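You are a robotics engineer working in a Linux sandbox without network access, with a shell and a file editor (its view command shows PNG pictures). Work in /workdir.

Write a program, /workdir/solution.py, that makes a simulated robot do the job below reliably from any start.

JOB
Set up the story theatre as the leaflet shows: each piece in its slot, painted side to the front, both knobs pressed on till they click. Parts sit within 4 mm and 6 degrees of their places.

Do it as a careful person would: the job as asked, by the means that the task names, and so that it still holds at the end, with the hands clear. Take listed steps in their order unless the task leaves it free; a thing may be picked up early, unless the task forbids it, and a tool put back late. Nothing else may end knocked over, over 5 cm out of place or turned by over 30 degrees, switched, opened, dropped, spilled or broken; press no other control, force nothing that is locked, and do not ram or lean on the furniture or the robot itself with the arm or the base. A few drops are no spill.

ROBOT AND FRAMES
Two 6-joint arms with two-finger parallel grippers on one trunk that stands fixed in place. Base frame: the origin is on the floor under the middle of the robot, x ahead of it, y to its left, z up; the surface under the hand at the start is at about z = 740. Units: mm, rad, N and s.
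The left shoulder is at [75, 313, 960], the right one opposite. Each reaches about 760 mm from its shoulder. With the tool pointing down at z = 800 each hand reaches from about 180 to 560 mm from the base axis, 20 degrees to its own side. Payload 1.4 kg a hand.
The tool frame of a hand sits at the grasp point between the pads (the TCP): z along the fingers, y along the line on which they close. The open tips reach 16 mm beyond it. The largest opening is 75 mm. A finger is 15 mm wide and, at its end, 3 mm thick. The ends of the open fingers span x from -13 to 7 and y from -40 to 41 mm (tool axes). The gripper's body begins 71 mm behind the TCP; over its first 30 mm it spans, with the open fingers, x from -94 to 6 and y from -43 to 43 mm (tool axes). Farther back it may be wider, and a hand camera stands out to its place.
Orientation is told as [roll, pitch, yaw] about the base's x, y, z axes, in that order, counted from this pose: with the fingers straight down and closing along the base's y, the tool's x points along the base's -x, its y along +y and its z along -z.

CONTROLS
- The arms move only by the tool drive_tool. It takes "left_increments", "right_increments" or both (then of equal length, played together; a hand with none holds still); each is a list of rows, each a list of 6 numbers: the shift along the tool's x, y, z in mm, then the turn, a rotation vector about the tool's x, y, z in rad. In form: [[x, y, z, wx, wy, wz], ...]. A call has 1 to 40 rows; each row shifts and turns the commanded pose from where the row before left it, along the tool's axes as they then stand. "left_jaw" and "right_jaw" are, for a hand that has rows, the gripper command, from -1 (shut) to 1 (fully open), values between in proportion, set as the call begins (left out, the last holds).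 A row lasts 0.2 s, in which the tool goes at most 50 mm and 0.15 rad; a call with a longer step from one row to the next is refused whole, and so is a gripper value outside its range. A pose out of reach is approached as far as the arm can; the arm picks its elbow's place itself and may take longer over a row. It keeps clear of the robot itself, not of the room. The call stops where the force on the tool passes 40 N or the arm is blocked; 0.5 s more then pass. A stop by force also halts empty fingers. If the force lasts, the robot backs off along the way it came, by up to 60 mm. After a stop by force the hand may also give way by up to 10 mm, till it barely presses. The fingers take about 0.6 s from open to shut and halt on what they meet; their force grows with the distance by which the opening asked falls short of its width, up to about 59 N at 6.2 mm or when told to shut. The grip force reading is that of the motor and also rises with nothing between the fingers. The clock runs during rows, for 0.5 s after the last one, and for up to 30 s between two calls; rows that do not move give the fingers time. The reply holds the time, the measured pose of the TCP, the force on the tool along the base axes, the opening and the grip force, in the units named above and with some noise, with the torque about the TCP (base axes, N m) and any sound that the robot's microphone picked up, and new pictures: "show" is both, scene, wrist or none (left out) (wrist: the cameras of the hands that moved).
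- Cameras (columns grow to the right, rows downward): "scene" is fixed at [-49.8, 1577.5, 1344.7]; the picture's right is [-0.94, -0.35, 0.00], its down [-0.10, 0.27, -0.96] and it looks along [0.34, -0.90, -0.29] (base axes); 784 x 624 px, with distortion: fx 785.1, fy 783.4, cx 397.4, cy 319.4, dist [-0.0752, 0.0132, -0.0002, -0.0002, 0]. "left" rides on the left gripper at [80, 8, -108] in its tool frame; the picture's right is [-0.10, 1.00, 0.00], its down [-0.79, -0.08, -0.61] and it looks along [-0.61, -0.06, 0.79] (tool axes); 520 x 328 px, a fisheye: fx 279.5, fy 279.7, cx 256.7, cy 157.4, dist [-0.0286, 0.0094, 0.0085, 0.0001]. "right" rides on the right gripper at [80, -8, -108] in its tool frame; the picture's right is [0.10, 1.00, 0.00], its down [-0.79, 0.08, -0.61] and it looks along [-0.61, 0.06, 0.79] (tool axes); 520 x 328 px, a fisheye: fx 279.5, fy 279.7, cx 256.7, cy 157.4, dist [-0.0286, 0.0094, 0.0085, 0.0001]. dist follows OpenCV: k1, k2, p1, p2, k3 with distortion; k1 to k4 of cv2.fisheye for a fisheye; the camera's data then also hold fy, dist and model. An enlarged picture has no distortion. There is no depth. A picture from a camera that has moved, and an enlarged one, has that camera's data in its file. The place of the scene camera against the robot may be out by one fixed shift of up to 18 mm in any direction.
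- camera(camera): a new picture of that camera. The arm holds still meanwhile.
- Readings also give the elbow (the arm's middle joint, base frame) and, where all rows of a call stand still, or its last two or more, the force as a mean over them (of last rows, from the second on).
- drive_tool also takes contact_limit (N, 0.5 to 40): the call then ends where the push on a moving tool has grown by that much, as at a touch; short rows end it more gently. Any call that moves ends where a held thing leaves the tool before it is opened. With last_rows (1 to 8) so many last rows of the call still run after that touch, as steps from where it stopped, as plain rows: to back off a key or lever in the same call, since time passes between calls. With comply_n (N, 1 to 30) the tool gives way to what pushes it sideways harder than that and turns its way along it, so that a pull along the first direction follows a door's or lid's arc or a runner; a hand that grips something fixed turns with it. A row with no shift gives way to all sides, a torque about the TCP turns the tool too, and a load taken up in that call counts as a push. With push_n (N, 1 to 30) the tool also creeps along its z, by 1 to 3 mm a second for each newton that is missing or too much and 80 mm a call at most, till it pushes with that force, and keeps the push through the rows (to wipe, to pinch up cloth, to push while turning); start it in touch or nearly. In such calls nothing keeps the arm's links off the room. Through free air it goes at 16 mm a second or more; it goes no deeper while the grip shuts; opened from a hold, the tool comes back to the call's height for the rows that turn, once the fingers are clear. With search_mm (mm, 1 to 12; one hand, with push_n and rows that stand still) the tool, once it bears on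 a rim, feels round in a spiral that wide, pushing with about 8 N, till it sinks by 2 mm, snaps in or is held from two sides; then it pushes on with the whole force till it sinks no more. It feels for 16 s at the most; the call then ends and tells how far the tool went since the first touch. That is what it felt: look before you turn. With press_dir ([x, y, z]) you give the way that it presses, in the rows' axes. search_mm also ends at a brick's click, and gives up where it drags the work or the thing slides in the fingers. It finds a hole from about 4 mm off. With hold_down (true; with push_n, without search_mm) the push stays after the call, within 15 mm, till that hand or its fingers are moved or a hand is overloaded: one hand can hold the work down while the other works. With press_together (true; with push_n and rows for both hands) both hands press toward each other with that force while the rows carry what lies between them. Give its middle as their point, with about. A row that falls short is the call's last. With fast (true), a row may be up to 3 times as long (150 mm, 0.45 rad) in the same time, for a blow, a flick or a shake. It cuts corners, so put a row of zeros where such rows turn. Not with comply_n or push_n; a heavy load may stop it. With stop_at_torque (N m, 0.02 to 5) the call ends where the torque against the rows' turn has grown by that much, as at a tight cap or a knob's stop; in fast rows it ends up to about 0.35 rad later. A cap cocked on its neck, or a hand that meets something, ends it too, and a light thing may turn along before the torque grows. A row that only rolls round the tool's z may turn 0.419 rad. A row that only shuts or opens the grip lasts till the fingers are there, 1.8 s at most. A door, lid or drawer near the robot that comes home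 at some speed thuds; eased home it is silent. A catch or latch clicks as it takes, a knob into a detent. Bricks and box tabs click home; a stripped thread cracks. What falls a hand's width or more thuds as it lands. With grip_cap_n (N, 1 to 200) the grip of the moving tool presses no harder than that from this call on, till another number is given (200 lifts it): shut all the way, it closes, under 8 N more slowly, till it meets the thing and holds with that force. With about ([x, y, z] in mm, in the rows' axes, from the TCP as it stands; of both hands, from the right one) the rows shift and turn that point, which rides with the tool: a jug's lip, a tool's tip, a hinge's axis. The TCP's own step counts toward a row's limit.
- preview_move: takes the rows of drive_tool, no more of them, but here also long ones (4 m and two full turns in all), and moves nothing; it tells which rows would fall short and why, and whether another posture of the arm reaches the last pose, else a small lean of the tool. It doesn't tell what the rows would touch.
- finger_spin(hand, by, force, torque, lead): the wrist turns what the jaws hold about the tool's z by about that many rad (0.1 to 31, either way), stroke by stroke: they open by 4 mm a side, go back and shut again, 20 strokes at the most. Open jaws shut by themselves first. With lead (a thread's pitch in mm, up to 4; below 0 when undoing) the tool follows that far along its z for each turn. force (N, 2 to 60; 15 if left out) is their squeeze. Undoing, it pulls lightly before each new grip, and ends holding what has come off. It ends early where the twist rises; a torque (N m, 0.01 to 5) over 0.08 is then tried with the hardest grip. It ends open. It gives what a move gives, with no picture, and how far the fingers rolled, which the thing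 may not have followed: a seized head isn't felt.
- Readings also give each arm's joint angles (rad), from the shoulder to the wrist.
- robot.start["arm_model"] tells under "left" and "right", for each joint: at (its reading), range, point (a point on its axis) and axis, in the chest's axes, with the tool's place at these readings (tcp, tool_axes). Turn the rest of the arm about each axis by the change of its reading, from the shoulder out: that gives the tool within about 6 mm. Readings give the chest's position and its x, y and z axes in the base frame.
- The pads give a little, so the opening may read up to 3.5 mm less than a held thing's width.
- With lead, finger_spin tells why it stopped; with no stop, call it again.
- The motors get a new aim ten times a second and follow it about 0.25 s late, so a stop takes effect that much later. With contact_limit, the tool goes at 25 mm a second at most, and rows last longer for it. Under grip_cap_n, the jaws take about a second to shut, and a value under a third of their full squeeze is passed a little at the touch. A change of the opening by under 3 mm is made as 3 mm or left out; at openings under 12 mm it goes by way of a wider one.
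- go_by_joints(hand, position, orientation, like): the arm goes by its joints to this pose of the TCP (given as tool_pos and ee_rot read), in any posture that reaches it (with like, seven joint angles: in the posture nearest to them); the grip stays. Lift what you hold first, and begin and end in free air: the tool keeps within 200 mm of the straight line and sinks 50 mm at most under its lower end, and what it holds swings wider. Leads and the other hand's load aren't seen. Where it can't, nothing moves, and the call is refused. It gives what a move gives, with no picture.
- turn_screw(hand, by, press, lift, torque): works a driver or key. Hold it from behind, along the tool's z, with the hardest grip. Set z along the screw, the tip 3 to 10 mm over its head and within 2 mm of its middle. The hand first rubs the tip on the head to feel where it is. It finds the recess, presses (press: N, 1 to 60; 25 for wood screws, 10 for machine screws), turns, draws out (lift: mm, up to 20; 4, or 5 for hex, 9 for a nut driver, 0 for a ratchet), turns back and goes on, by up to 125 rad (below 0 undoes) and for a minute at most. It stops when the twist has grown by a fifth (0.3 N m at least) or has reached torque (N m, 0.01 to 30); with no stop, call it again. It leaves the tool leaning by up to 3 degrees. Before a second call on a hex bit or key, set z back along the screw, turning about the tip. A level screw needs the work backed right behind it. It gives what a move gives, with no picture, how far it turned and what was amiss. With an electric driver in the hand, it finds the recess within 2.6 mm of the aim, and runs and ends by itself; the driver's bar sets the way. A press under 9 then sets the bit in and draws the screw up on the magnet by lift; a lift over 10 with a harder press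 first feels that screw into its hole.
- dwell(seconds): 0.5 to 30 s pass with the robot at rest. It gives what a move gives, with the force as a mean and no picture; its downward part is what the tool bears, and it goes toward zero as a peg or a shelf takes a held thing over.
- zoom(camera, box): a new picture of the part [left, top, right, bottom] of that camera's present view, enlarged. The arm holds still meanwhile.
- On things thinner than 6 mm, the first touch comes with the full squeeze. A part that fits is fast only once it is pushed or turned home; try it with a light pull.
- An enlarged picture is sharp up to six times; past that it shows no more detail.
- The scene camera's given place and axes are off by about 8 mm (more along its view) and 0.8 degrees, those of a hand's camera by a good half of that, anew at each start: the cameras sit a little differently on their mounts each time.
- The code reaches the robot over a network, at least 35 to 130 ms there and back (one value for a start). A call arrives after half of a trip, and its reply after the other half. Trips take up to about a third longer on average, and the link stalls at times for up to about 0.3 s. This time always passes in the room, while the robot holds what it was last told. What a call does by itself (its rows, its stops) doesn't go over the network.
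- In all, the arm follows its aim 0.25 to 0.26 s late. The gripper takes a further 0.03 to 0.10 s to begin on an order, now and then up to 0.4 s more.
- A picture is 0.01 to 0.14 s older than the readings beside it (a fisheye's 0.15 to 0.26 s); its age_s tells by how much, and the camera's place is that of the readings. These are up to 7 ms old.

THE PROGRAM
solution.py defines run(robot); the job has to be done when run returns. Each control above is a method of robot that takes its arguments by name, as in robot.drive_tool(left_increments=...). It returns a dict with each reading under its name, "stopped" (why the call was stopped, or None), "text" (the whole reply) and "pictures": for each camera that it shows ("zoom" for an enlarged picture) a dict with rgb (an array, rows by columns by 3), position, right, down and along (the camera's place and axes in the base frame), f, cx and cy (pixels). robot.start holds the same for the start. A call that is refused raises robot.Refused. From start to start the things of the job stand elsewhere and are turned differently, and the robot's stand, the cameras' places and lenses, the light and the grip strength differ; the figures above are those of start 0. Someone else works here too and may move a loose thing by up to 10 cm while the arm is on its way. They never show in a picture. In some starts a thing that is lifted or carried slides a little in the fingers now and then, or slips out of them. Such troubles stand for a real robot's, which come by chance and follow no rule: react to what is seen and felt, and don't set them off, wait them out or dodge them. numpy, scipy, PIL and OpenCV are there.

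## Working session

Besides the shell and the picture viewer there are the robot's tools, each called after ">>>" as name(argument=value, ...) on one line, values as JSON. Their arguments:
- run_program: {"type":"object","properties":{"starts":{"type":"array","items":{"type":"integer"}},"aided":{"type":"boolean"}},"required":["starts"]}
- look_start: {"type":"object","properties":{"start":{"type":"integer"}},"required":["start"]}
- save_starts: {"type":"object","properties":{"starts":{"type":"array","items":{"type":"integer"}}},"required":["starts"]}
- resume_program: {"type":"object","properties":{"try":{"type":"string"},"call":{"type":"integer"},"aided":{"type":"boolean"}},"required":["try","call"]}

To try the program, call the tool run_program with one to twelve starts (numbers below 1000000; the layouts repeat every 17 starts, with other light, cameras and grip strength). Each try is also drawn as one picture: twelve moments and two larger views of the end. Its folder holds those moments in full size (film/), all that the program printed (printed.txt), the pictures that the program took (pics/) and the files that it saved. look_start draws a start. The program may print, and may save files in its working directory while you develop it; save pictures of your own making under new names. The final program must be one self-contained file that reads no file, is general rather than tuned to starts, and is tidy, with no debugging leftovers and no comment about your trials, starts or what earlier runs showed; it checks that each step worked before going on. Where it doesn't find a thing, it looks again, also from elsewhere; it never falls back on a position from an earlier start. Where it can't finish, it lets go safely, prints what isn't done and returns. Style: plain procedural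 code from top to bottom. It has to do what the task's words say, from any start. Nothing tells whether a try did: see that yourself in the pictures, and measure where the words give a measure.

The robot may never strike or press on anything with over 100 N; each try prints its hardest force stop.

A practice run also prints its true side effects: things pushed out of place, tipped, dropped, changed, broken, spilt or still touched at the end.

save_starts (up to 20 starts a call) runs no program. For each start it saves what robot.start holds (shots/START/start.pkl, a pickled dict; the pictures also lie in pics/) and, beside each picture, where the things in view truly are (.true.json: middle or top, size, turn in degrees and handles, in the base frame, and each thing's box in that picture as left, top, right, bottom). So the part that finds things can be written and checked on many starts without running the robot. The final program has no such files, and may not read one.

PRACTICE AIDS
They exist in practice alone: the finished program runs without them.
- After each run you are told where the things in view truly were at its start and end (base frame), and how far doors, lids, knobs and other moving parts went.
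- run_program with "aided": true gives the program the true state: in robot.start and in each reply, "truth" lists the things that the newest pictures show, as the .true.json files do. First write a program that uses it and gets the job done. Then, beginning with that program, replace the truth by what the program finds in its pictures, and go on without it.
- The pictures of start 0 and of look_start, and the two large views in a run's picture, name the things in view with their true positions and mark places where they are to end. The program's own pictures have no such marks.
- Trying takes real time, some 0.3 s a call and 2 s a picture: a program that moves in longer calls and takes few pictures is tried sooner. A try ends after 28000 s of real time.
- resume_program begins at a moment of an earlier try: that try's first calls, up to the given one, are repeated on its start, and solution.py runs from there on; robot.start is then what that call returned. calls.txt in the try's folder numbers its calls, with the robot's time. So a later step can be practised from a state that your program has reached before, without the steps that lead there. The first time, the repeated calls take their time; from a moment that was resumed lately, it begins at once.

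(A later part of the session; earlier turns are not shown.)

View /workdir/v/a.png

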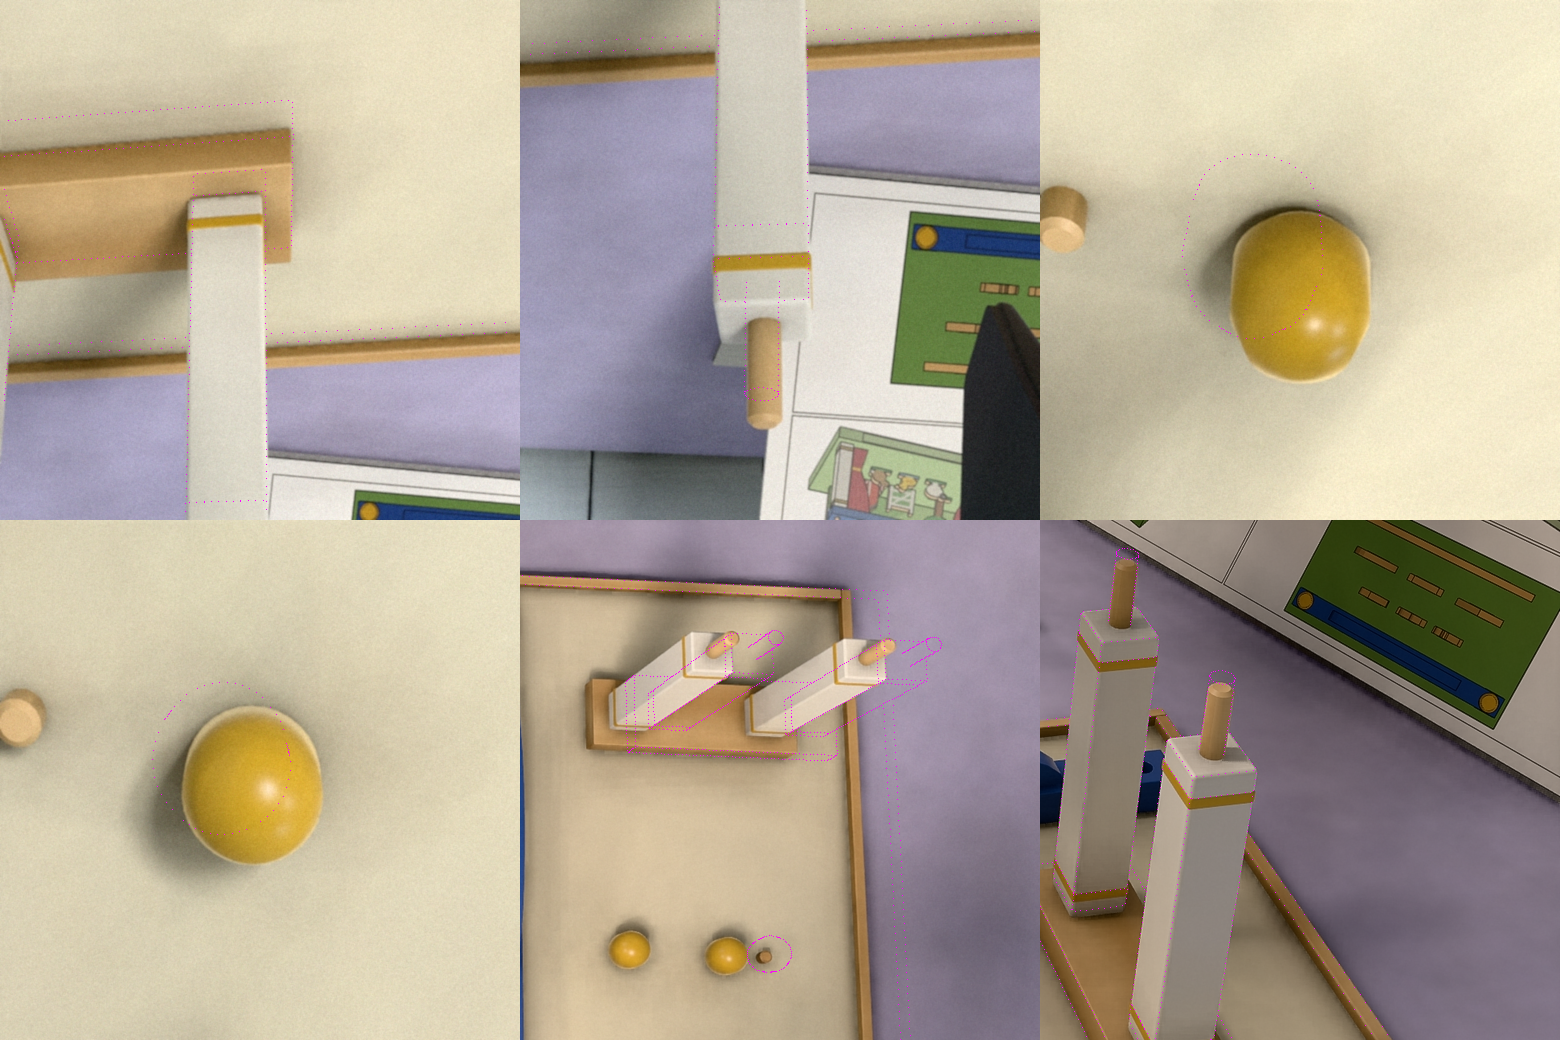

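```bash
cd /workdir && ls -la . src runs && cat src/a_geo.py src/b_models.py
```

```text
.:
total 108
drwxr-xr-x  8 agent agent  4096 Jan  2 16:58 .
drwxr-xr-x 22 root  root   4096 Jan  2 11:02 ..
-rw-r--r--  1 agent agent   550 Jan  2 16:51 an1.py
-rw-r--r--  1 agent agent   849 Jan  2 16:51 an2.py
-rw-r--r--  1 agent agent  1960 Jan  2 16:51 an3.py
-rw-r--r--  1 agent agent   316 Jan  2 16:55 an4.py
-rw-r--r--  1 agent agent  2300 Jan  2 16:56 an5.py
-rw-r--r--  1 agent agent  3088 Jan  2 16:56 an6.py
-rw-r--r--  1 agent agent  1974 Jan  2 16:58 an7.py
-rw-r--r--  1 agent agent  2440 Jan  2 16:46 base0.py
-rw-r--r--  1 agent agent  4082 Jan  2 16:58 dev.py
-rw-r--r--  1 agent agent  1589 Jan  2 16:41 kin.py
-rw-r--r--  1 agent agent  1875 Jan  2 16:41 lay.py
-rw-r--r--  1 agent agent  1708 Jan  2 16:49 meas1.py
drwxr-xr-x  2 agent agent  4096 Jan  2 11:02 pics
drwxr-xr-x  7 agent agent  4096 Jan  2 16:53 runs
drwxr-xr-x 19 agent agent  4096 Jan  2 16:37 shots
-rw-r--r--  1 agent agent 19040 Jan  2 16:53 solution.py
drwxr-xr-x  2 agent agent  4096 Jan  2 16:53 src
drwxr-xr-x  3 agent agent  4096 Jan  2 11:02 start0
-rw-r--r--  1 agent agent  2895 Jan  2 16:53 tmp_run.py
drwxr-xr-x  2 agent agent  4096 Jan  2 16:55 v

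runs:
total 28
drwxr-xr-x 7 agent agent 4096 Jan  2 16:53 .
drwxr-xr-x 8 agent agent 4096 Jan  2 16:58 ..
drwxr-xr-x 3 agent agent 4096 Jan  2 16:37 002_start1
drwxr-xr-x 4 agent agent 4096 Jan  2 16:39 003_start1
drwxr-xr-x 4 agent agent 4096 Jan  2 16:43 004_start1
drwxr-xr-x 4 agent agent 4096 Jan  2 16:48 005_start12
drwxr-xr-x 4 agent agent 4096 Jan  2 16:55 006_start9

src:
total 40
drwxr-xr-x 2 agent agent 4096 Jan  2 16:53 .
drwxr-xr-x 8 agent agent 4096 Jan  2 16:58 ..
-rw-r--r-- 1 agent agent 1668 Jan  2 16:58 a_geo.py
-rw-r--r-- 1 agent agent 9558 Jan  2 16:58 b_models.py
-rw-r--r-- 1 agent agent 8411 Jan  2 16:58 c_vision.py
-rw-r--r-- 1 agent agent 2356 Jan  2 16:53 d_arm.py
import itertools
import math

import cv2
import numpy as np
from scipy.spatial.transform import Rotation

# ---------------------------------------------------------------- poses (4 x 4, mm)

DEG = np.pi / 180


def pose(x=0.0, y=0.0, z=0.0, rx=0.0, ry=0.0, rz=0.0):
    """A shift, and turns about the fixed x, y, z axes in that order."""
    a, b, c, d, e, f = math.cos(rx), math.sin(rx), math.cos(ry), math.sin(ry), math.cos(rz), math.sin(rz)
    return np.array([[e * c, e * d * b - f * a, e * d * a + f * b, x],
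                     [f * c, f * d * b + e * a, f * d * a - e * b, y],
                     [-d, c * b, c * a, z],
                     [0, 0, 0, 1.0]])


def twist(v):
    """The pose of a shift v[:3] and a rotation vector v[3:]."""
    T = np.eye(4)
    T[:3, :3] = cv2.Rodrigues(np.array(v[3:], float))[0]
    T[:3, 3] = v[:3]
    return T


def untwist(T):
    return np.r_[T[:3, 3], Rotation.from_matrix(T[:3, :3]).as_rotvec()]


def inv(T):
    out = np.eye(4)
    out[:3, :3] = T[:3, :3].T
    out[:3, 3] = -T[:3, :3].T @ T[:3, 3]
    return out


def apply(T, points):
    return np.asarray(points, float) @ T[:3, :3].T + T[:3, 3]


def yaw_of(T):
    return np.arctan2(T[1, 0], T[0, 0])


def wrap(a):
    return (a + np.pi) % (2 * np.pi) - np.pi


def norm(v):
    return np.linalg.norm(v, axis=-1)


def gap_between(A, B):
    """Distance and angle between two poses."""
    d = untwist(inv(A) @ B)
    return norm(d[:3]), norm(d[3:])


def shifted(T, by):
    """T moved along the base axes."""
    out = T.copy()
    out[:3, 3] += by
    return out


def blend(A, B, share):
    return A @ twist(untwist(inv(A) @ B) * share)


STATE = {}


# ---------------------------------------------------------------- shapes of the kit

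UPRIGHT = pose(rx=90 * DEG)  # a prism whose outline is drawn in x and z


def rectangle(width, depth, x=0.0, y=0.0):
    return np.array([(-1, -1), (1, -1), (1, 1), (-1, 1)]) * (width / 2, depth / 2) + (x, y)


def oval(x, y, a, b=None, sides=24):
    t = np.linspace(0, 2 * np.pi, sides, endpoint=False)
    return np.c_[x + a * np.cos(t), y + (b or a) * np.sin(t)]


def inside(polygon, xy):
    a, b = polygon, np.roll(polygon, -1, 0)
    x, y = xy[:, :1], xy[:, 1:]
    crosses = (a[:, 1] > y) != (b[:, 1] > y)
    at = a[:, 0] + (y - a[:, 1]) * (b[:, 0] - a[:, 0]) / (b[:, 1] - a[:, 1] + 1e-12)
    return (crosses & (x < at)).sum(1) % 2 == 1


def prism(polygon, low, high, T=np.eye(4)):
    polygon = np.array(polygon, float)
    if cv2.contourArea(polygon.astype(np.float32), True) < 0:
        polygon = polygon[::-1]
    return dict(polygon=polygon, span=(low, high), T=T)


def edge_samples(a, b, n1, n2, sharp=True, light=(0, 0, 0), pitch=2.0):
    """Rows of (point, direction, both faces' normals, way to the lighter side, sharpness) along a line."""
    a, b = np.array(a, float), np.array(b, float)
    count = max(1, round(norm(b - a) / pitch))
    return [np.r_[a + (b - a) * (i + 0.5) / count, (b - a) / norm(b - a), n1, n2, light, sharp]
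            for i in range(count)]


def outward(polygon):
    e = np.roll(polygon, -1, 0) - polygon
    return np.c_[e[:, 1], -e[:, 0], np.zeros(len(e))] / norm(e)[:, None]


def moved_samples(rows, T):
    rows = np.array(rows)
    rows[:, :15] = (rows[:, :15].reshape(-1, 5, 3) @ T[:3, :3].T).reshape(-1, 15)
    rows[:, :3] += T[:3, 3]
    return list(rows)


def prism_samples(solid, pitch=2.0, bottom=True):
    polygon, (low, high) = solid['polygon'], solid['span']
    normals, rows = outward(polygon), []
    for i, (a, b) in enumerate(zip(polygon, np.roll(polygon, -1, 0))):
        rows += edge_samples([*a, high], [*b, high], (0, 0, 1), normals[i], pitch=pitch)
        if bottom:
            rows += edge_samples([*a, low], [*b, low], (0, 0, -1), normals[i], pitch=pitch)
        rows += edge_samples([*a, low], [*a, high], normals[i - 1], normals[i],
                             normals[i - 1] @ normals[i] < 0.65, pitch=pitch)
    return moved_samples(rows, solid['T'])


def rim_samples(polygon, z, pitch=2.0, dark_inside=False):
    """A hole's rim or a painted line in an upward face."""
    rows = []
    for a, b, n in zip(polygon, np.roll(polygon, -1, 0), outward(polygon)):
        rows += edge_samples([*a, z], [*b, z], (0, 0, 1), (0, 0, 1), light=0.1 * n * dark_inside, pitch=pitch)
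    return rows


def make_model(solids, rows):
    rows = np.array(rows)
    edges = dict(at=rows[:, :3], along=rows[:, 3:6], n1=rows[:, 6:9], n2=rows[:, 9:12],
                 light=rows[:, 12:15], sharp=rows[:, 15] > 0)
    corners = np.concatenate([apply(s['T'], np.c_[s['polygon'], np.full(len(s['polygon']), z)])
                              for s in solids for z in s['span']])
    return dict(solids=solids, edges=edges, low=corners.min(0), high=corners.max(0))


def box(x0, x1, z0, z1):
    return rectangle(x1 - x0, z1 - z0, (x0 + x1) / 2, (z0 + z1) / 2)


def flat_model(outlines, paint, tab, pitch=1.5):
    """A piece of 8 mm ply: its origin is on top of the tab's middle, its painted side faces -y."""
    solids = [prism(o, -4, 4, UPRIGHT) for o in outlines + [box(-tab / 2, tab / 2, -TAB, 0)]]
    rows = []
    for solid in solids:
        own = np.array(prism_samples(solid, pitch))
        beside = (own[:, :3] + 0.15 * (own[:, 6:9] + own[:, 9:12]))[:, ::2]
        covered = np.any([inside(other['polygon'], beside) for other in solids if other is not solid], 0)
        rows += list(own[~covered])
    for patch in paint:
        rows += moved_samples(rim_samples(np.array(patch, float), 4, pitch), UPRIGHT)
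    return make_model(solids, rows)


def curtain_model(side):
    outline = np.array([(-12, 0), (12, 0), (4, 41), (19, 80), (26, 120), (-12, 120)]) * (side, 1)
    return flat_model([outline], [box(-12, 4.3, 38, 44) * (side, 1)], 18, 2)


def backdrop_model():
    corner = oval(0, 0, 12)[:7] + (98, 113)
    outline = np.r_[[(-110, 0), (110, 0)], corner, corner[::-1] * (-1, 1)]
    return flat_model([outline], [oval(52, 88, 13), oval(8, 78, 14, 5)], 160, 4)


def stage_model():
    slab = prism(rectangle(280, 156), -22, 0)
    rows = prism_samples(slab, 6, bottom=False)
    for x, y, length, _, _ in SLOTS.values():
        rows += rim_samples(rectangle(length + 0.4, 8.4, x, y), 0, 2.5, True)
    for x in (-122, 122):
        rows += rim_samples(rectangle(14.4, 14.4, x, -56), 0, 2.5, True)
    return make_model([slab], rows)


def board_model(empty=()):
    slab = prism(rectangle(260, 300), -16, 0)
    rows = prism_samples(slab, 4, bottom=False)
    for name in empty:
        length, x, y = SLOTS[name][2:]
        rows += rim_samples(rectangle(length + 0.4, 8.4, x, y), 0, 2.5, True)
    return make_model([slab], rows)


def tray_model(rim=8, width=6, hw=120, hd=40, hh=14, hx=35, hy=70):
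    walls = [prism(rectangle(*size), -6, rim) for size in (
        (width, 310, width / 2 - 135), (width, 310, 135 - width / 2),
        (270, width, 0, 155 - width / 2), (270, width, 0, width / 2 - 155))]
    holder = prism(rectangle(hw, hd, hx, hy), 0, hh)
    rows = prism_samples(prism(rectangle(270, 310), -6, rim), 4.1, False) + prism_samples(holder, 2.1)
    return make_model(walls + [holder], rows + rim_samples(rectangle(270 - 2 * width, 310 - 2 * width), rim, 4.1))


def pillar_model(top=126, tip=150, r=4, band0=8, band1=12, w=22):
    body, tab = prism(rectangle(w, w), 0, top), prism(rectangle(14, 14), -TAB, 0)
    peg = prism(oval(0, 0, r), top, tip)
    rows = prism_samples(body, 2.3) + prism_samples(tab, 1.3) + prism_samples(peg, 1.3, False)
    square = rectangle(w, w)
    for z in (band0, band1, top - band1, top - band0):
        for a, b, n in zip(square, np.roll(square, -1, 0), outward(square)):
            rows += edge_samples([*a, z], [*b, z], n, n)
    return make_model([body, tab, peg], rows)


def arch_model():
    bar = prism(rectangle(270, 22), 0, 16)
    crest = prism(oval(0, 16, 85, 24, 32)[:17], -6, 6, UPRIGHT)
    rows = prism_samples(bar, 3) + [row for row in prism_samples(crest, 3) if row[2] > 16.1]
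    for x in (-122, 122):
        rows += rim_samples(oval(x, 0, 4.5, sides=16), 16, 2, True)
    t = np.arange(10) * np.pi / 5
    star = np.c_[-np.sin(t), np.cos(t)] * np.tile([[1], [0.42]], (5, 1))
    for x, z, size, turn in [(*s, turn) for s in ((0, 26.5, 9), (-26, 24.5, 6), (26, 24.5, 6)) for turn in (0, np.pi)]:
        rows += moved_samples(rim_samples(star * size + (x, z), 6), pose(rz=turn) @ UPRIGHT)
    return make_model([bar, crest], rows)


def knob_model(r0=9, r1=10.2, r2=10.3, r3=8.5, r4=5, z1=4, z2=11, z3=17):
    profile = np.array([(0, 0), (r0, 0), (r1, z1), (r2, z2), (r3, z3), (r4, 22), (0, 22)])
    normals, rows, half = outward(profile), [], np.pi / 24
    for t in np.arange(24) * 2 * half:
        for i in range(1, len(profile) - 1):
            (r, z), (r_up, z_up) = profile[i:i + 2]
            below, above = [np.array([n[0], 0, n[1]]) for n in normals[i - 1:i + 1]]
            left, right = pose(rz=t - half)[:3, :3], pose(rz=t + half)[:3, :3]
            mid = pose(rz=t)[:3, :3]
            rows += edge_samples(left @ (r, 0, z), right @ (r, 0, z), mid @ below, mid @ above, False, pitch=1.3)
            if r_up:
                rows += edge_samples(mid @ (r, 0, z), mid @ (r_up, 0, z_up), left @ above, right @ above, False, pitch=1.1)
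    return make_model([prism(oval(0, 0, 8.5, sides=12), 0.5, 16)], rows)


TAB = 12
# x and y on the stage, tab's length, x and y on the scenery board; in the leaflet's order
SLOTS = {'hare': (47, -16, 20, 75, -115), 'duck': (0, -16, 20, 0, -115), 'sheep': (-47, -16, 20, -75, -115),
         'barn': (66, 22, 30, 85, -45), 'gate': (-2, 22, 30, 0, -45), 'tree': (-68, 22, 30, -85, -45),
         'backdrop': (0, 60, 160, 0, 115),
         'left curtain': (-96, -56, 18, -57, 35), 'right curtain': (96, -56, 18, 57, 35)}
FOOT = box(-17, 17, 0, 5)
MODELS = {
    'stage': stage_model(), 'board': board_model(), 'tray': tray_model(), 'arch': arch_model(),
    'hare': flat_model([FOOT, oval(3, 15, 12), oval(-7, 27, 8, 6), oval(-4, 38, 3, 9), oval(15.5, 10, 3.5, 4)],
                       [oval(-4, 39, 1.4, 6, 12), oval(-9, 28, 1.1, sides=6)], 20, 1),
    'duck': flat_model([FOOT, oval(-1, 13, 13, 9), oval(7, 25, 7), [(13, 22.4), (20, 24.7), (13, 27.5)]],
                       [oval(-3, 14, 7, 4), oval(8.6, 27, 1.1, sides=6)], 20, 1),
    'sheep': flat_model([FOOT, box(-9, 10, 4, 14), oval(1, 21, 15, 11), oval(-14.6, 28, 6, 5.5)],
                        [box(-9, -4, 5, 11), box(5, 10, 5, 11)], 20, 1),
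    'barn': flat_model([[(-28, 0), (28, 0), (28, 48), (0, 76), (-28, 48)]],
                       [box(-14, 14, 0, 32), oval(0, 49, 6)], 30),
    'gate': flat_model([box(-22, -16, 0, 48), box(16, 22, 0, 48), box(-22, 22, 0, 40)], [box(-16, 16, 0, 6.7)], 30),
    'tree': flat_model([box(-19, 19, 0, 5), box(-6, 6, 4, 45), oval(0, 68.3, 28, 26.7)],
                       [oval(x, z, 3, sides=10) for x, z in ((-4, 82), (-17, 77), (13, 74), (-15, 62), (4, 56), (18, 59))],
                       30),
    'backdrop': backdrop_model(), 'left curtain': curtain_model(1), 'right curtain': curtain_model(-1),
}
MODELS['left pillar'] = MODELS['right pillar'] = pillar_model()
MODELS['left knob'] = MODELS['right knob'] = knob_model()
```

```bash
cd /workdir && cat src/c_vision.py src/d_arm.py && cat tmp_run.py && cat dev.py && nproc && free -g
```

```text
# ---------------------------------------------------------------- pictures and edge fitting

def make_view(picture):
    """A picture with its camera's pose and the colour image that edges are sought in."""
    view = dict(picture)
    view['T'] = np.eye(4)
    view['T'][:3] = np.c_[picture['right'], picture['down'], picture['along'], picture['position']]
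    view['T'] = twist(untwist(view['T']))
    view['tone'] = cv2.GaussianBlur((picture['rgb'].astype(np.float32) / 160) ** 1.5, (0, 0), 0.6)
    return view


def project(view, X):
    """Pixels of points that are given in the camera's frame."""
    k = view.get('dist')
    if view.get('model') == 'fisheye':
        r = np.hypot(X[..., 0], X[..., 1]) + 1e-9
        t = np.minimum(np.arctan2(r, X[..., 2]), 1.5)
        xy = X[..., :2] * (t * (1 + k[0] * t**2 + k[1] * t**4 + k[2] * t**6 + k[3] * t**8) / r)[..., None]
    else:
        xy = X[..., :2] / np.maximum(X[..., 2:], 1.0)
        if k is not None:
            x, y = xy[..., 0], xy[..., 1]
            r2 = np.minimum(x * x + y * y, 1.5)
            s = 1 + k[0] * r2 + k[1] * r2**2 + k[4] * r2**3
            xy = np.stack([x * s + 2 * k[2] * x * y + k[3] * (r2 + 2 * x * x),
                           y * s + 2 * k[3] * x * y + k[2] * (r2 + 2 * y * y)], -1)
    return xy * (view['f'], view.get('fy', view['f'])) + (view['cx'], view['cy'])


def pixels(view, points):
    return project(view, apply(inv(view['T']), points))


def in_picture(view, uv, border=3):
    rows, columns = view['rgb'].shape[:2]
    return (uv[..., 0] > border) & (uv[..., 0] < columns - 1 - border) & \
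        (uv[..., 1] > border) & (uv[..., 1] < rows - 1 - border)


def sample(image, uv):
    """The image's values at pixels of any shape."""
    flat = uv.reshape(-1, 2).astype(np.float32)
    count = len(flat)
    flat = np.concatenate([flat, np.zeros((256 - count % 256, 2), np.float32)]).reshape(-1, 256, 2)
    values = cv2.remap(image, flat, None, cv2.INTER_LINEAR, borderMode=cv2.BORDER_REPLICATE)
    return values.reshape(-1, *image.shape[2:])[:count].reshape(uv.shape[:-1] + image.shape[2:])


def blocked(solid, eye, points):
    """Which lines from the eye to the points pass through a prism (all in the prism's frame)."""
    polygon = solid['polygon']
    low = np.r_[polygon.min(0), solid['span'][0]]
    high = np.r_[polygon.max(0), solid['span'][1]]
    way = points - eye + 1e-9
    t0, t1 = (low - eye) / way, (high - eye) / way
    enter, leave = np.maximum(np.minimum(t0, t1).max(1), 0), np.minimum(np.maximum(t0, t1).min(1), 1)
    hit = enter < leave
    if hit.any():
        way = way[hit, :2]
        p, d = eye[:2] + way * (enter[hit, None] + 1e-7), way * (leave - enter)[hit, None]
        e = np.roll(polygon, -1, 0) - polygon
        w = polygon[None] - p[:, None]
        det = d[:, :1] * e[:, 1] - d[:, 1:] * e[:, 0] + 1e-12
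        s = (w[..., 0] * e[:, 1] - w[..., 1] * e[:, 0]) / det
        u = (w[..., 0] * d[:, 1:] - w[..., 1] * d[:, :1]) / det
        hit[hit] = ((s > 0) & (s < 1) & (u >= 0) & (u <= 1)).any(1) | inside(polygon, p)
    return hit


def hidden(eye, points, scene):
    """Which points are covered by the scene's (model, pose) pairs."""
    out = np.zeros(len(points), bool)
    for model, T in scene:
        for solid in model['solids']:
            back = inv(T @ solid['T'])
            out |= blocked(solid, apply(back, eye), apply(back, points))
    return out


def seen_edges(view, model, T, scene, most=500):
    """Samples of the model's edges that the camera sees: points, directions, light side (model's frame)."""
    edges = model['edges']
    eye = apply(inv(T), view['T'][:3, 3])
    to_eye = eye - edges['at']
    to_eye /= norm(to_eye)[:, None]
    a, b = (to_eye * edges['n1']).sum(1), (to_eye * edges['n2']).sum(1)
    keep = np.where(edges['sharp'], np.maximum(a, b) > 0.06, (a > 0) != (b > 0))
    keep &= np.abs((to_eye * edges['along']).sum(1)) < 0.97
    keep &= in_picture(view, pixels(view, apply(T, edges['at'])))
    index = np.flatnonzero(keep)
    if len(index):
        lifted = edges['at'][index] + 0.3 * (edges['n1'] + edges['n2'])[index] + 0.5 * to_eye[index]
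        index = index[~hidden(view['T'][:3, 3], apply(T, lifted), [(model, T)] + scene + view.get('robot', []))]
    index = index[np.linspace(0, len(index) - 1, min(most, len(index))).astype(int)]
    STATE['idx'] = index
    return edges['at'][index], edges['along'][index], edges['light'][index]


def edge_profiles(view, T, edges, reach):
    """Edge strength across each sample, in half pixels out to `reach`; also the samples' pixels and normals."""
    at, along, light = edges
    uv = pixels(view, apply(T, at))
    tangent = pixels(view, apply(T, at + 0.1 * along)) - uv
    tangent /= norm(tangent)[:, None] + 1e-9
    normal = tangent[:, ::-1] * (1, -1)
    offsets = np.arange(-2 * reach - 2, 2 * reach + 3) / 2
    line = uv[:, None] + offsets[:, None] * normal[:, None]
    tone = sum(sample(view['tone'], line + s * tangent[:, None]) for s in (-1.2, 0, 1.2)) / 3
    step = tone[:, 4:] - tone[:, :-4]
    level = (tone[:, 4:] + tone[:, :-4]).mean(-1) / 2
    strength = 100 * norm(step) / np.sqrt(level.mean(1, keepdims=True) + 0.05)
    side = ((pixels(view, apply(T, at + light)) - uv) * normal).sum(1)
    strength[step[..., 1] * side[:, None] < -1e-6] = 0
    strength[~in_picture(view, line[:, 2:-2], 1)] = 0
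    return uv, normal, strength


def match_edges(view, T, edges, reach):
    """For each sample the offset (pixels) of the picture's likeliest edge and a weight."""
    uv, normal, strength = edge_profiles(view, T, edges, int(np.ceil(reach)) + 1)
    offsets = (np.arange(strength.shape[1]) - strength.shape[1] // 2)[1:-1] / 2
    before, here, after = strength[:, :-2], strength[:, 1:-1], strength[:, 2:]
    peak = (here >= before) & (here > after) & (here > 5)
    worth = peak * here / (here + 25) * np.exp(-(offsets / reach) ** 2)
    rows, best = np.arange(len(uv)), worth.argmax(1)
    before, here, after = before[rows, best], here[rows, best], after[rows, best]
    fine = 0.25 * (after - before) / np.maximum(2 * here - before - after, 1e-3)
    return uv, normal, offsets[best] + np.clip(fine, -0.3, 0.3), peak[rows, best] * here / (here + 15)


def fit(views, parts, start, slack, scene=(), reaches=(8, 5, 3, 2, 1.5, 1.5), prior=None):
    """Move a rigid group of (model, pose in the group) till its edges lie on those of the pictures.

    slack: how far (mm, rad) it may be from `prior` along and about its own axes.
    Gives the pose, the share of the edges that were met, their number, and the pose's uncertainty."""
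    T, prior = start.copy(), start if prior is None else prior
    hold = 1 / np.asarray(slack, float) ** 2
    sets, share, count, spread = [], 0.0, 0, np.array(slack, float)
    for round_, reach in enumerate(reaches):
        if round_ % 3 == 0:
            placed = [(model, T @ local) for model, local in parts]
            sets = [(view, local, seen_edges(view, model, T @ local, placed[:i] + placed[i + 1:] + list(scene)))
                    for view in views for i, (model, local) in enumerate(parts)]
            sets = [s for s in sets if len(s[2][0])]
        if not sets:
            return T, 0.0, 0, spread
        rows, offsets, weights = [], [], []
        for view, local, edges in sets:
            uv, normal, offset, weight = match_edges(view, T @ local, edges, reach)
            own = apply(local, edges[0])
            pull = np.stack([((pixels(view, apply(T, own + 0.05 * axis)) - uv) * normal).sum(1) / 0.05
                             for axis in np.eye(3)], 1)
            rows.append(np.c_[pull, np.cross(own, pull)])
            offsets.append(offset)
            weights.append(weight)
        J, offset, weight = np.concatenate(rows), np.concatenate(offsets), np.concatenate(weights)
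        away, step = untwist(inv(prior) @ T), np.zeros(6)
        for scale in (0.7 * reach, 0.45 * reach, 0.3 * reach, 0.3 * reach):
            w = weight / (1 + ((offset - J @ step) / scale) ** 2) ** 2 / (0.6 * reach) ** 2
            H = J.T @ (J * w[:, None]) + np.diag(hold)
            step = np.linalg.solve(H, J.T @ (w * offset) - hold * away)
        T = T @ twist(step)
        share = float(np.mean((np.abs(offset - J @ step) < 0.8) & (weight > 0.3)))
        count, spread = len(offset), np.sqrt(np.diag(np.linalg.inv(H)))
    return T, share, count, spread


# ---------------------------------------------------------------- the arms

SIDE = {'left': 1, 'right': -1}
OTHER = {'left': 'right', 'right': 'left'}
DOWN = pose(ry=np.pi)  # fingers straight down, closing along y
UPPER_ARM, FOREARM, FOREARM_BEND = 264.0, math.hypot(245, 60), math.atan2(245, 60)
# joints: azimuth, shoulder, elbow, wrist pitch, wrist swing, roll
LOWEST = np.array([-2.5, -1.536, 0.30, -1.536, -1.536, -2.059])
HIGHEST = np.array([2.5, 2.059, 3.054, 1.536, 1.536, 2.059])


def link_poses(hand, q):
    """Shoulder, elbow, wrist pitch joint, wrist centre and tool."""
    shoulder = pose(60, 300 * SIDE[hand], 960, rz=q[0]) @ pose(20, ry=q[1])
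    elbow = shoulder @ pose(z=UPPER_ARM, ry=q[2] - np.pi / 2)
    pitch = elbow @ pose(245, 0, 60, ry=q[3] - np.pi / 2)
    wrist = pitch @ pose(z=-74, rx=q[4])
    return shoulder, elbow, pitch, wrist, wrist @ pose(rz=q[5]) @ pose(-44, 0, -166.3, ry=np.pi)


def forward(hand, q):
    return link_poses(hand, q)[-1]


def inverse(hand, T):
    """The joints for a tool pose, and how far inside the arm's limits that is (rad, below 0: outside)."""
    wrist = apply(T, (-44, 0, -166.3)) - (60, 300 * SIDE[hand], 960)
    azimuth = math.atan2(wrist[1], wrist[0])
    own = pose(rz=-azimuth) @ T
    pitch, swing = math.atan2(-own[2, 2], own[0, 2]), math.asin(np.clip(own[1, 2], -1, 1))
    pitch = wrap(pitch - np.pi / 2) + np.pi / 2
    roll = yaw_of(pose(rx=swing, ry=pitch - np.pi / 2).T @ own @ DOWN)
    out, up = math.hypot(wrist[0], wrist[1]) - 20 - 74 * math.cos(pitch), wrist[2] + 74 * math.sin(pitch)
    span = math.hypot(out, up)
    bend = math.acos(np.clip((span**2 - UPPER_ARM**2 - FOREARM**2) / (2 * UPPER_ARM * FOREARM), -1, 1))
    shoulder = math.atan2(out, up) - math.atan2(FOREARM * math.sin(bend), UPPER_ARM + FOREARM * math.cos(bend))
    elbow = bend + np.pi / 2 - FOREARM_BEND
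    q = np.array([azimuth, shoulder, elbow, pitch + np.pi / 2 - shoulder - elbow, swing, roll])
    return q, min((q - LOWEST).min(), (HIGHEST - q).min(), (UPPER_ARM + FOREARM - span) / 100)


def read_tool(hand):
    reply = STATE['reply']
    return pose(*reply[hand + '_tool_pos'], *reply[hand + '_ee_rot']) @ DOWN


def read_joints(hand):
    a, s = STATE['reply'][hand + '_joint angles'], SIDE[hand]
    return np.array([-s * a[0], a[1], a[3], a[4], s * (a[5] - np.pi / 2), s * a[6]])
import pickle
STATE={};LOG=[]
np.set_printoptions(precision=2,suppress=True,linewidth=200)
def jgo(h,G,jaw=None):
    q0=read_joints(h);q1,m=inverse(h,G);assert m>0,(m,q1)
    for k in range(2):
        q0=read_joints(h)
        n=int(max(1,np.abs(q1-q0).max()/.07,norm(G[:3,3]-read_tool(h)[:3,3])/30))+1
        P=[read_tool(h)]+[forward(h,q0+(q1-q0)*i/n) for i in range(1,n+1)]
        rows=[untwist(inv(a)@b).tolist() for a,b in zip(P,P[1:])]
        for i in range(0,n,38):
            r=STATE['robot'].drive_tool(**{h+'_increments':rows[i:i+38]+[[0]*6]*2},**({h+'_jaw':jaw} if jaw is not None else {}));STATE['reply']=r
    print(h,dg(untwist(inv(G)@read_tool(h))),r['stopped'])
def dg(v): return np.r_[v[:3],np.degrees(v[3:])]
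def snap(c,tag,boxes=()):
    r=STATE['robot'].dwell(seconds=0.6);STATE['reply']=r
    rr={k:v for k,v in r.items() if k not in('pictures','text')}
    p=STATE['robot'].camera(camera=c)['pictures'][c];LOG.append((tag,c,rr,p));v=make_view(p)
    for P,s in boxes:
        u=np.clip(pixels(v,np.array(P,float)),s/2,np.array(p['rgb'].shape[1::-1])-s/2)
        LOG.append((tag,c,rr,STATE['robot'].zoom(camera=c,box=[int(x) for x in np.r_[u-s/2,u+s/2]])['pictures']['zoom']))
def lookat(h,tgt,dist,az,tilt,off=20):
    T=pose(ry=-tilt*DEG,rz=az*DEG)@DOWN
    return shifted(T,np.array(tgt)-apply(T,np.array([80,8*SIDE[h],-108])+dist*np.array([-np.sin(off*DEG),0,np.cos(off*DEG)])))
def run(robot):
    STATE['robot']=robot;STATE['reply']=robot.start
    print(robot.preview_move(left_increments=[[100,0,100,0,0,0],[100,0,0,0,0,0],[-900,0,0,0,0,0]]))
    for yaw,jaw in ((0,1),(-90,1),(-90,-1),(100,-1)):
        jgo('left',pose(300,470,1010,rz=yaw*DEG)@DOWN,jaw)
        snap('scene','grip',[(apply(read_tool('left'),(-10,0,-100)),400),(apply(read_tool('left'),(-10,0,-20)),170)])
        snap('left','grip',[(apply(read_tool('left'),(0,0,0)),230)])
    jgo('left',pose(280,470,980)@DOWN,1)
    B=pose(437,446,756,rz=-87*DEG)
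    c={n:apply(B,(s[3],s[4],{'tree':48,'barn':38,'gate':24}.get(n,20 if s[2]==20 else 60))) for n,s in SLOTS.items()}
    for tgt,d,az,t,names in ((c['gate'],330,0,10,[]),(c['duck'],190,0,15,['hare','duck','sheep']),(c['gate'],260,0,30,['barn','gate','tree']),(c['gate']+(60,0,30),320,0,25,['left curtain','right curtain','backdrop'])):
        jgo('left',lookat('left',tgt,d,az,t))
        snap('left','board',[(c[n],{'backdrop':220}.get(n,130)) for n in names])
    jgo('left',pose(250,600,1000)@DOWN,1)
    snap('scene','board',[(c[n],150) for n in SLOTS if n!='backdrop'])
    for tgt,d,az,t,bx in (((480,-260,760),400,0,15,[]),((550,-260,820),330,0,35,[((544,-222,780),110),((544,-222,880),110)]),((401,-212,757),200,20,30,[((401,-212,757),100)]),((401,-212,757),200,20,0,[((401,-212,757),100)])):
        jgo('right',lookat('right',tgt,d,az,t))
        snap('right','tray',bx)
    pickle.dump((robot.start,LOG),open('data.pkl','wb'))
import glob,pickle,json,time
for _f in sorted(glob.glob('/workdir/src/*.py')): exec(compile(open(_f).read(),_f,'exec'))
np.set_printoptions(precision=2,suppress=True,linewidth=200)
def draw(view,parts,scene=(),scale=2,img=None,col=(255,0,255),most=3000):
    im=cv2.resize(view['rgb'][:,:,::-1],None,fx=scale,fy=scale,interpolation=cv2.INTER_CUBIC) if img is None else img
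    for i,(m,T) in enumerate(parts):
        at,_,_=seen_edges(view,m,T,parts[:i]+parts[i+1:]+list(scene),most)
        for u in (pixels(view,apply(T,at))+.5)*scale-.5:
            cv2.circle(im,(int(round(u[0])),int(round(u[1]))),0 if scale<3 else 1,col,-1)
    return im
def tile(ims,n,w=None):
    if w: ims=[cv2.resize(i,(w,int(i.shape[0]*w/i.shape[1])),interpolation=cv2.INTER_AREA) for i in ims]
    H=max(i.shape[0] for i in ims);W=max(i.shape[1] for i in ims)
    ims=[np.pad(i,((0,H-i.shape[0]),(0,W-i.shape[1]),(0,0))) for i in ims]
    ims+=[np.zeros_like(ims[0])]*(-len(ims)%n)
    return np.vstack([np.hstack(ims[i:i+n]) for i in range(0,len(ims),n)])
def dg(v): return np.r_[v[:3],np.degrees(v[3:])]
def coarse_cam(view,parts,T,rng=50):
    """rotate the camera so that the edges fit best"""
    best=[]
    for roll in np.arange(-7,7.1,1.75):
      v=dict(view);v['T']=view['T']@pose(rz=roll*DEG)
      g=cv2.GaussianBlur(view['tone'],(0,0),1.2);gx=cv2.Sobel(g,-1,1,0)/8;gy=cv2.Sobel(g,-1,0,1)/8
      P=[];A=[]
      for m,l in parts:
        at,al,_=seen_edges(v,m,T@l,[],250);P.append(apply(T@l,at));A.append(al@(T@l)[:3,:3].T)
      P=np.concatenate(P);A=np.concatenate(A)
      X=apply(inv(v['T']),P);X2=apply(inv(v['T']),P+.1*A)
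      t=project(v,X2)-project(v,X);t/=norm(t)[:,None];n=t[:,::-1]*(1,-1)
      ang=[(a,b) for a in np.arange(-8,8.1,.6) for b in np.arange(-8,8.1,.6)]
      Rs=Rotation.from_euler('xy',np.array(ang)*DEG).as_matrix()
      uv=project(v,np.einsum('nj,kji->kni',X,Rs))
      s=norm(sample(gx,uv)*n[:,:1]+sample(gy,uv)*n[:,1:]);s=(s/(s+6)*in_picture(v,uv)).mean(1)
      k=s.argmax();best.append((s[k],v['T']@pose(rx=ang[k][0]*DEG,ry=ang[k][1]*DEG)))
    return max(best,key=lambda b:b[0])[1]
def loc_cam(view,parts,T,coarse=True):
    v=dict(view)
    if coarse: v['T']=coarse_cam(view,parts,T)
    C=v['T'];rel=inv(C)@T
    grp=[(m,rel@l) for m,l in parts]
    G,share,count,spread=fit([v],grp,C,[10,10,10,.1,.1,.1],reaches=(10,8,6,5,4,3,2,1.5,1.5))
    view['T']=C@inv(G)@C
    return share,count,spread
def cf(v,parts,scene=(),sl=(4,4,4,.02,.02,.02),re=(8,6,5,4,3,2,1.5,1.5,1.5)):
    C=v['T'];G,sh,c,sp=fit([v],[(m,inv(C)@T) for m,T in parts],C,sl,scene,re)[:4];v['T']=C@inv(G)@C;return round(sh,2),c
def loadpic(path):
    p=json.load(open(path[:-4]+'.json'));p['rgb']=cv2.imread(path)[:,:,::-1].copy();return make_view(p)
def bundle(build,x0,sig,reaches,most=600):
    """build(x)-> list of (view, camT, [(model,T)]); refine x by edges"""
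    x=np.array(x0,float);sig=np.array(sig,float)
    for re in reaches:
        B=build(x);C=[]
        for v,cT,parts in B:
            v['T']=cT
            for i,(m,T) in enumerate(parts):
                E=seen_edges(v,m,T,parts[:i]+parts[i+1:],most);idx=STATE['idx']
                if len(idx): uv,n,off,w=match_edges(v,T,E,re*max(1,v['f']/900));C.append((idx,uv+n*off[:,None],n,w,max(1,v['f']/900),len(m['edges']['at'])))
                else: C.append(None)
        def res(x):
            out=[];k=0
            for v,cT,parts in build(x):
                for m,T in parts:
                    c=C[k];k+=1
                    if c: out.append(((project(v,apply(inv(cT)@T,m['edges']['at'][c[0]]))-c[1])*c[2]).sum(1)/c[4])
            return np.concatenate(out)
        r=res(x);W=np.concatenate([c[3] for c in C if c])
        J=np.stack([(res(x+np.eye(len(x))[i]*sig[i]*1e-4)-r)/1e-4 for i in range(len(x))],1);d=np.zeros(len(x))
        for sc in (.7,.45,.3,.3):
            w=W/(1+((r+J@d)/sc/re)**2)**2/(.6*re)**2;H=J.T@(J*w[:,None])+np.eye(len(x));d=np.linalg.solve(H,-J.T@(w*r)-(x-x0)/sig)
        x+=d*sig
    print('inl',np.mean(np.abs(r)<.8).round(2));return x,np.sqrt(np.diag(np.linalg.inv(H)))*sig
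2
               total        used        free      shared  buff/cache   available
Mem:               3           0           3           0           0           3
Swap:              0           0           0
```

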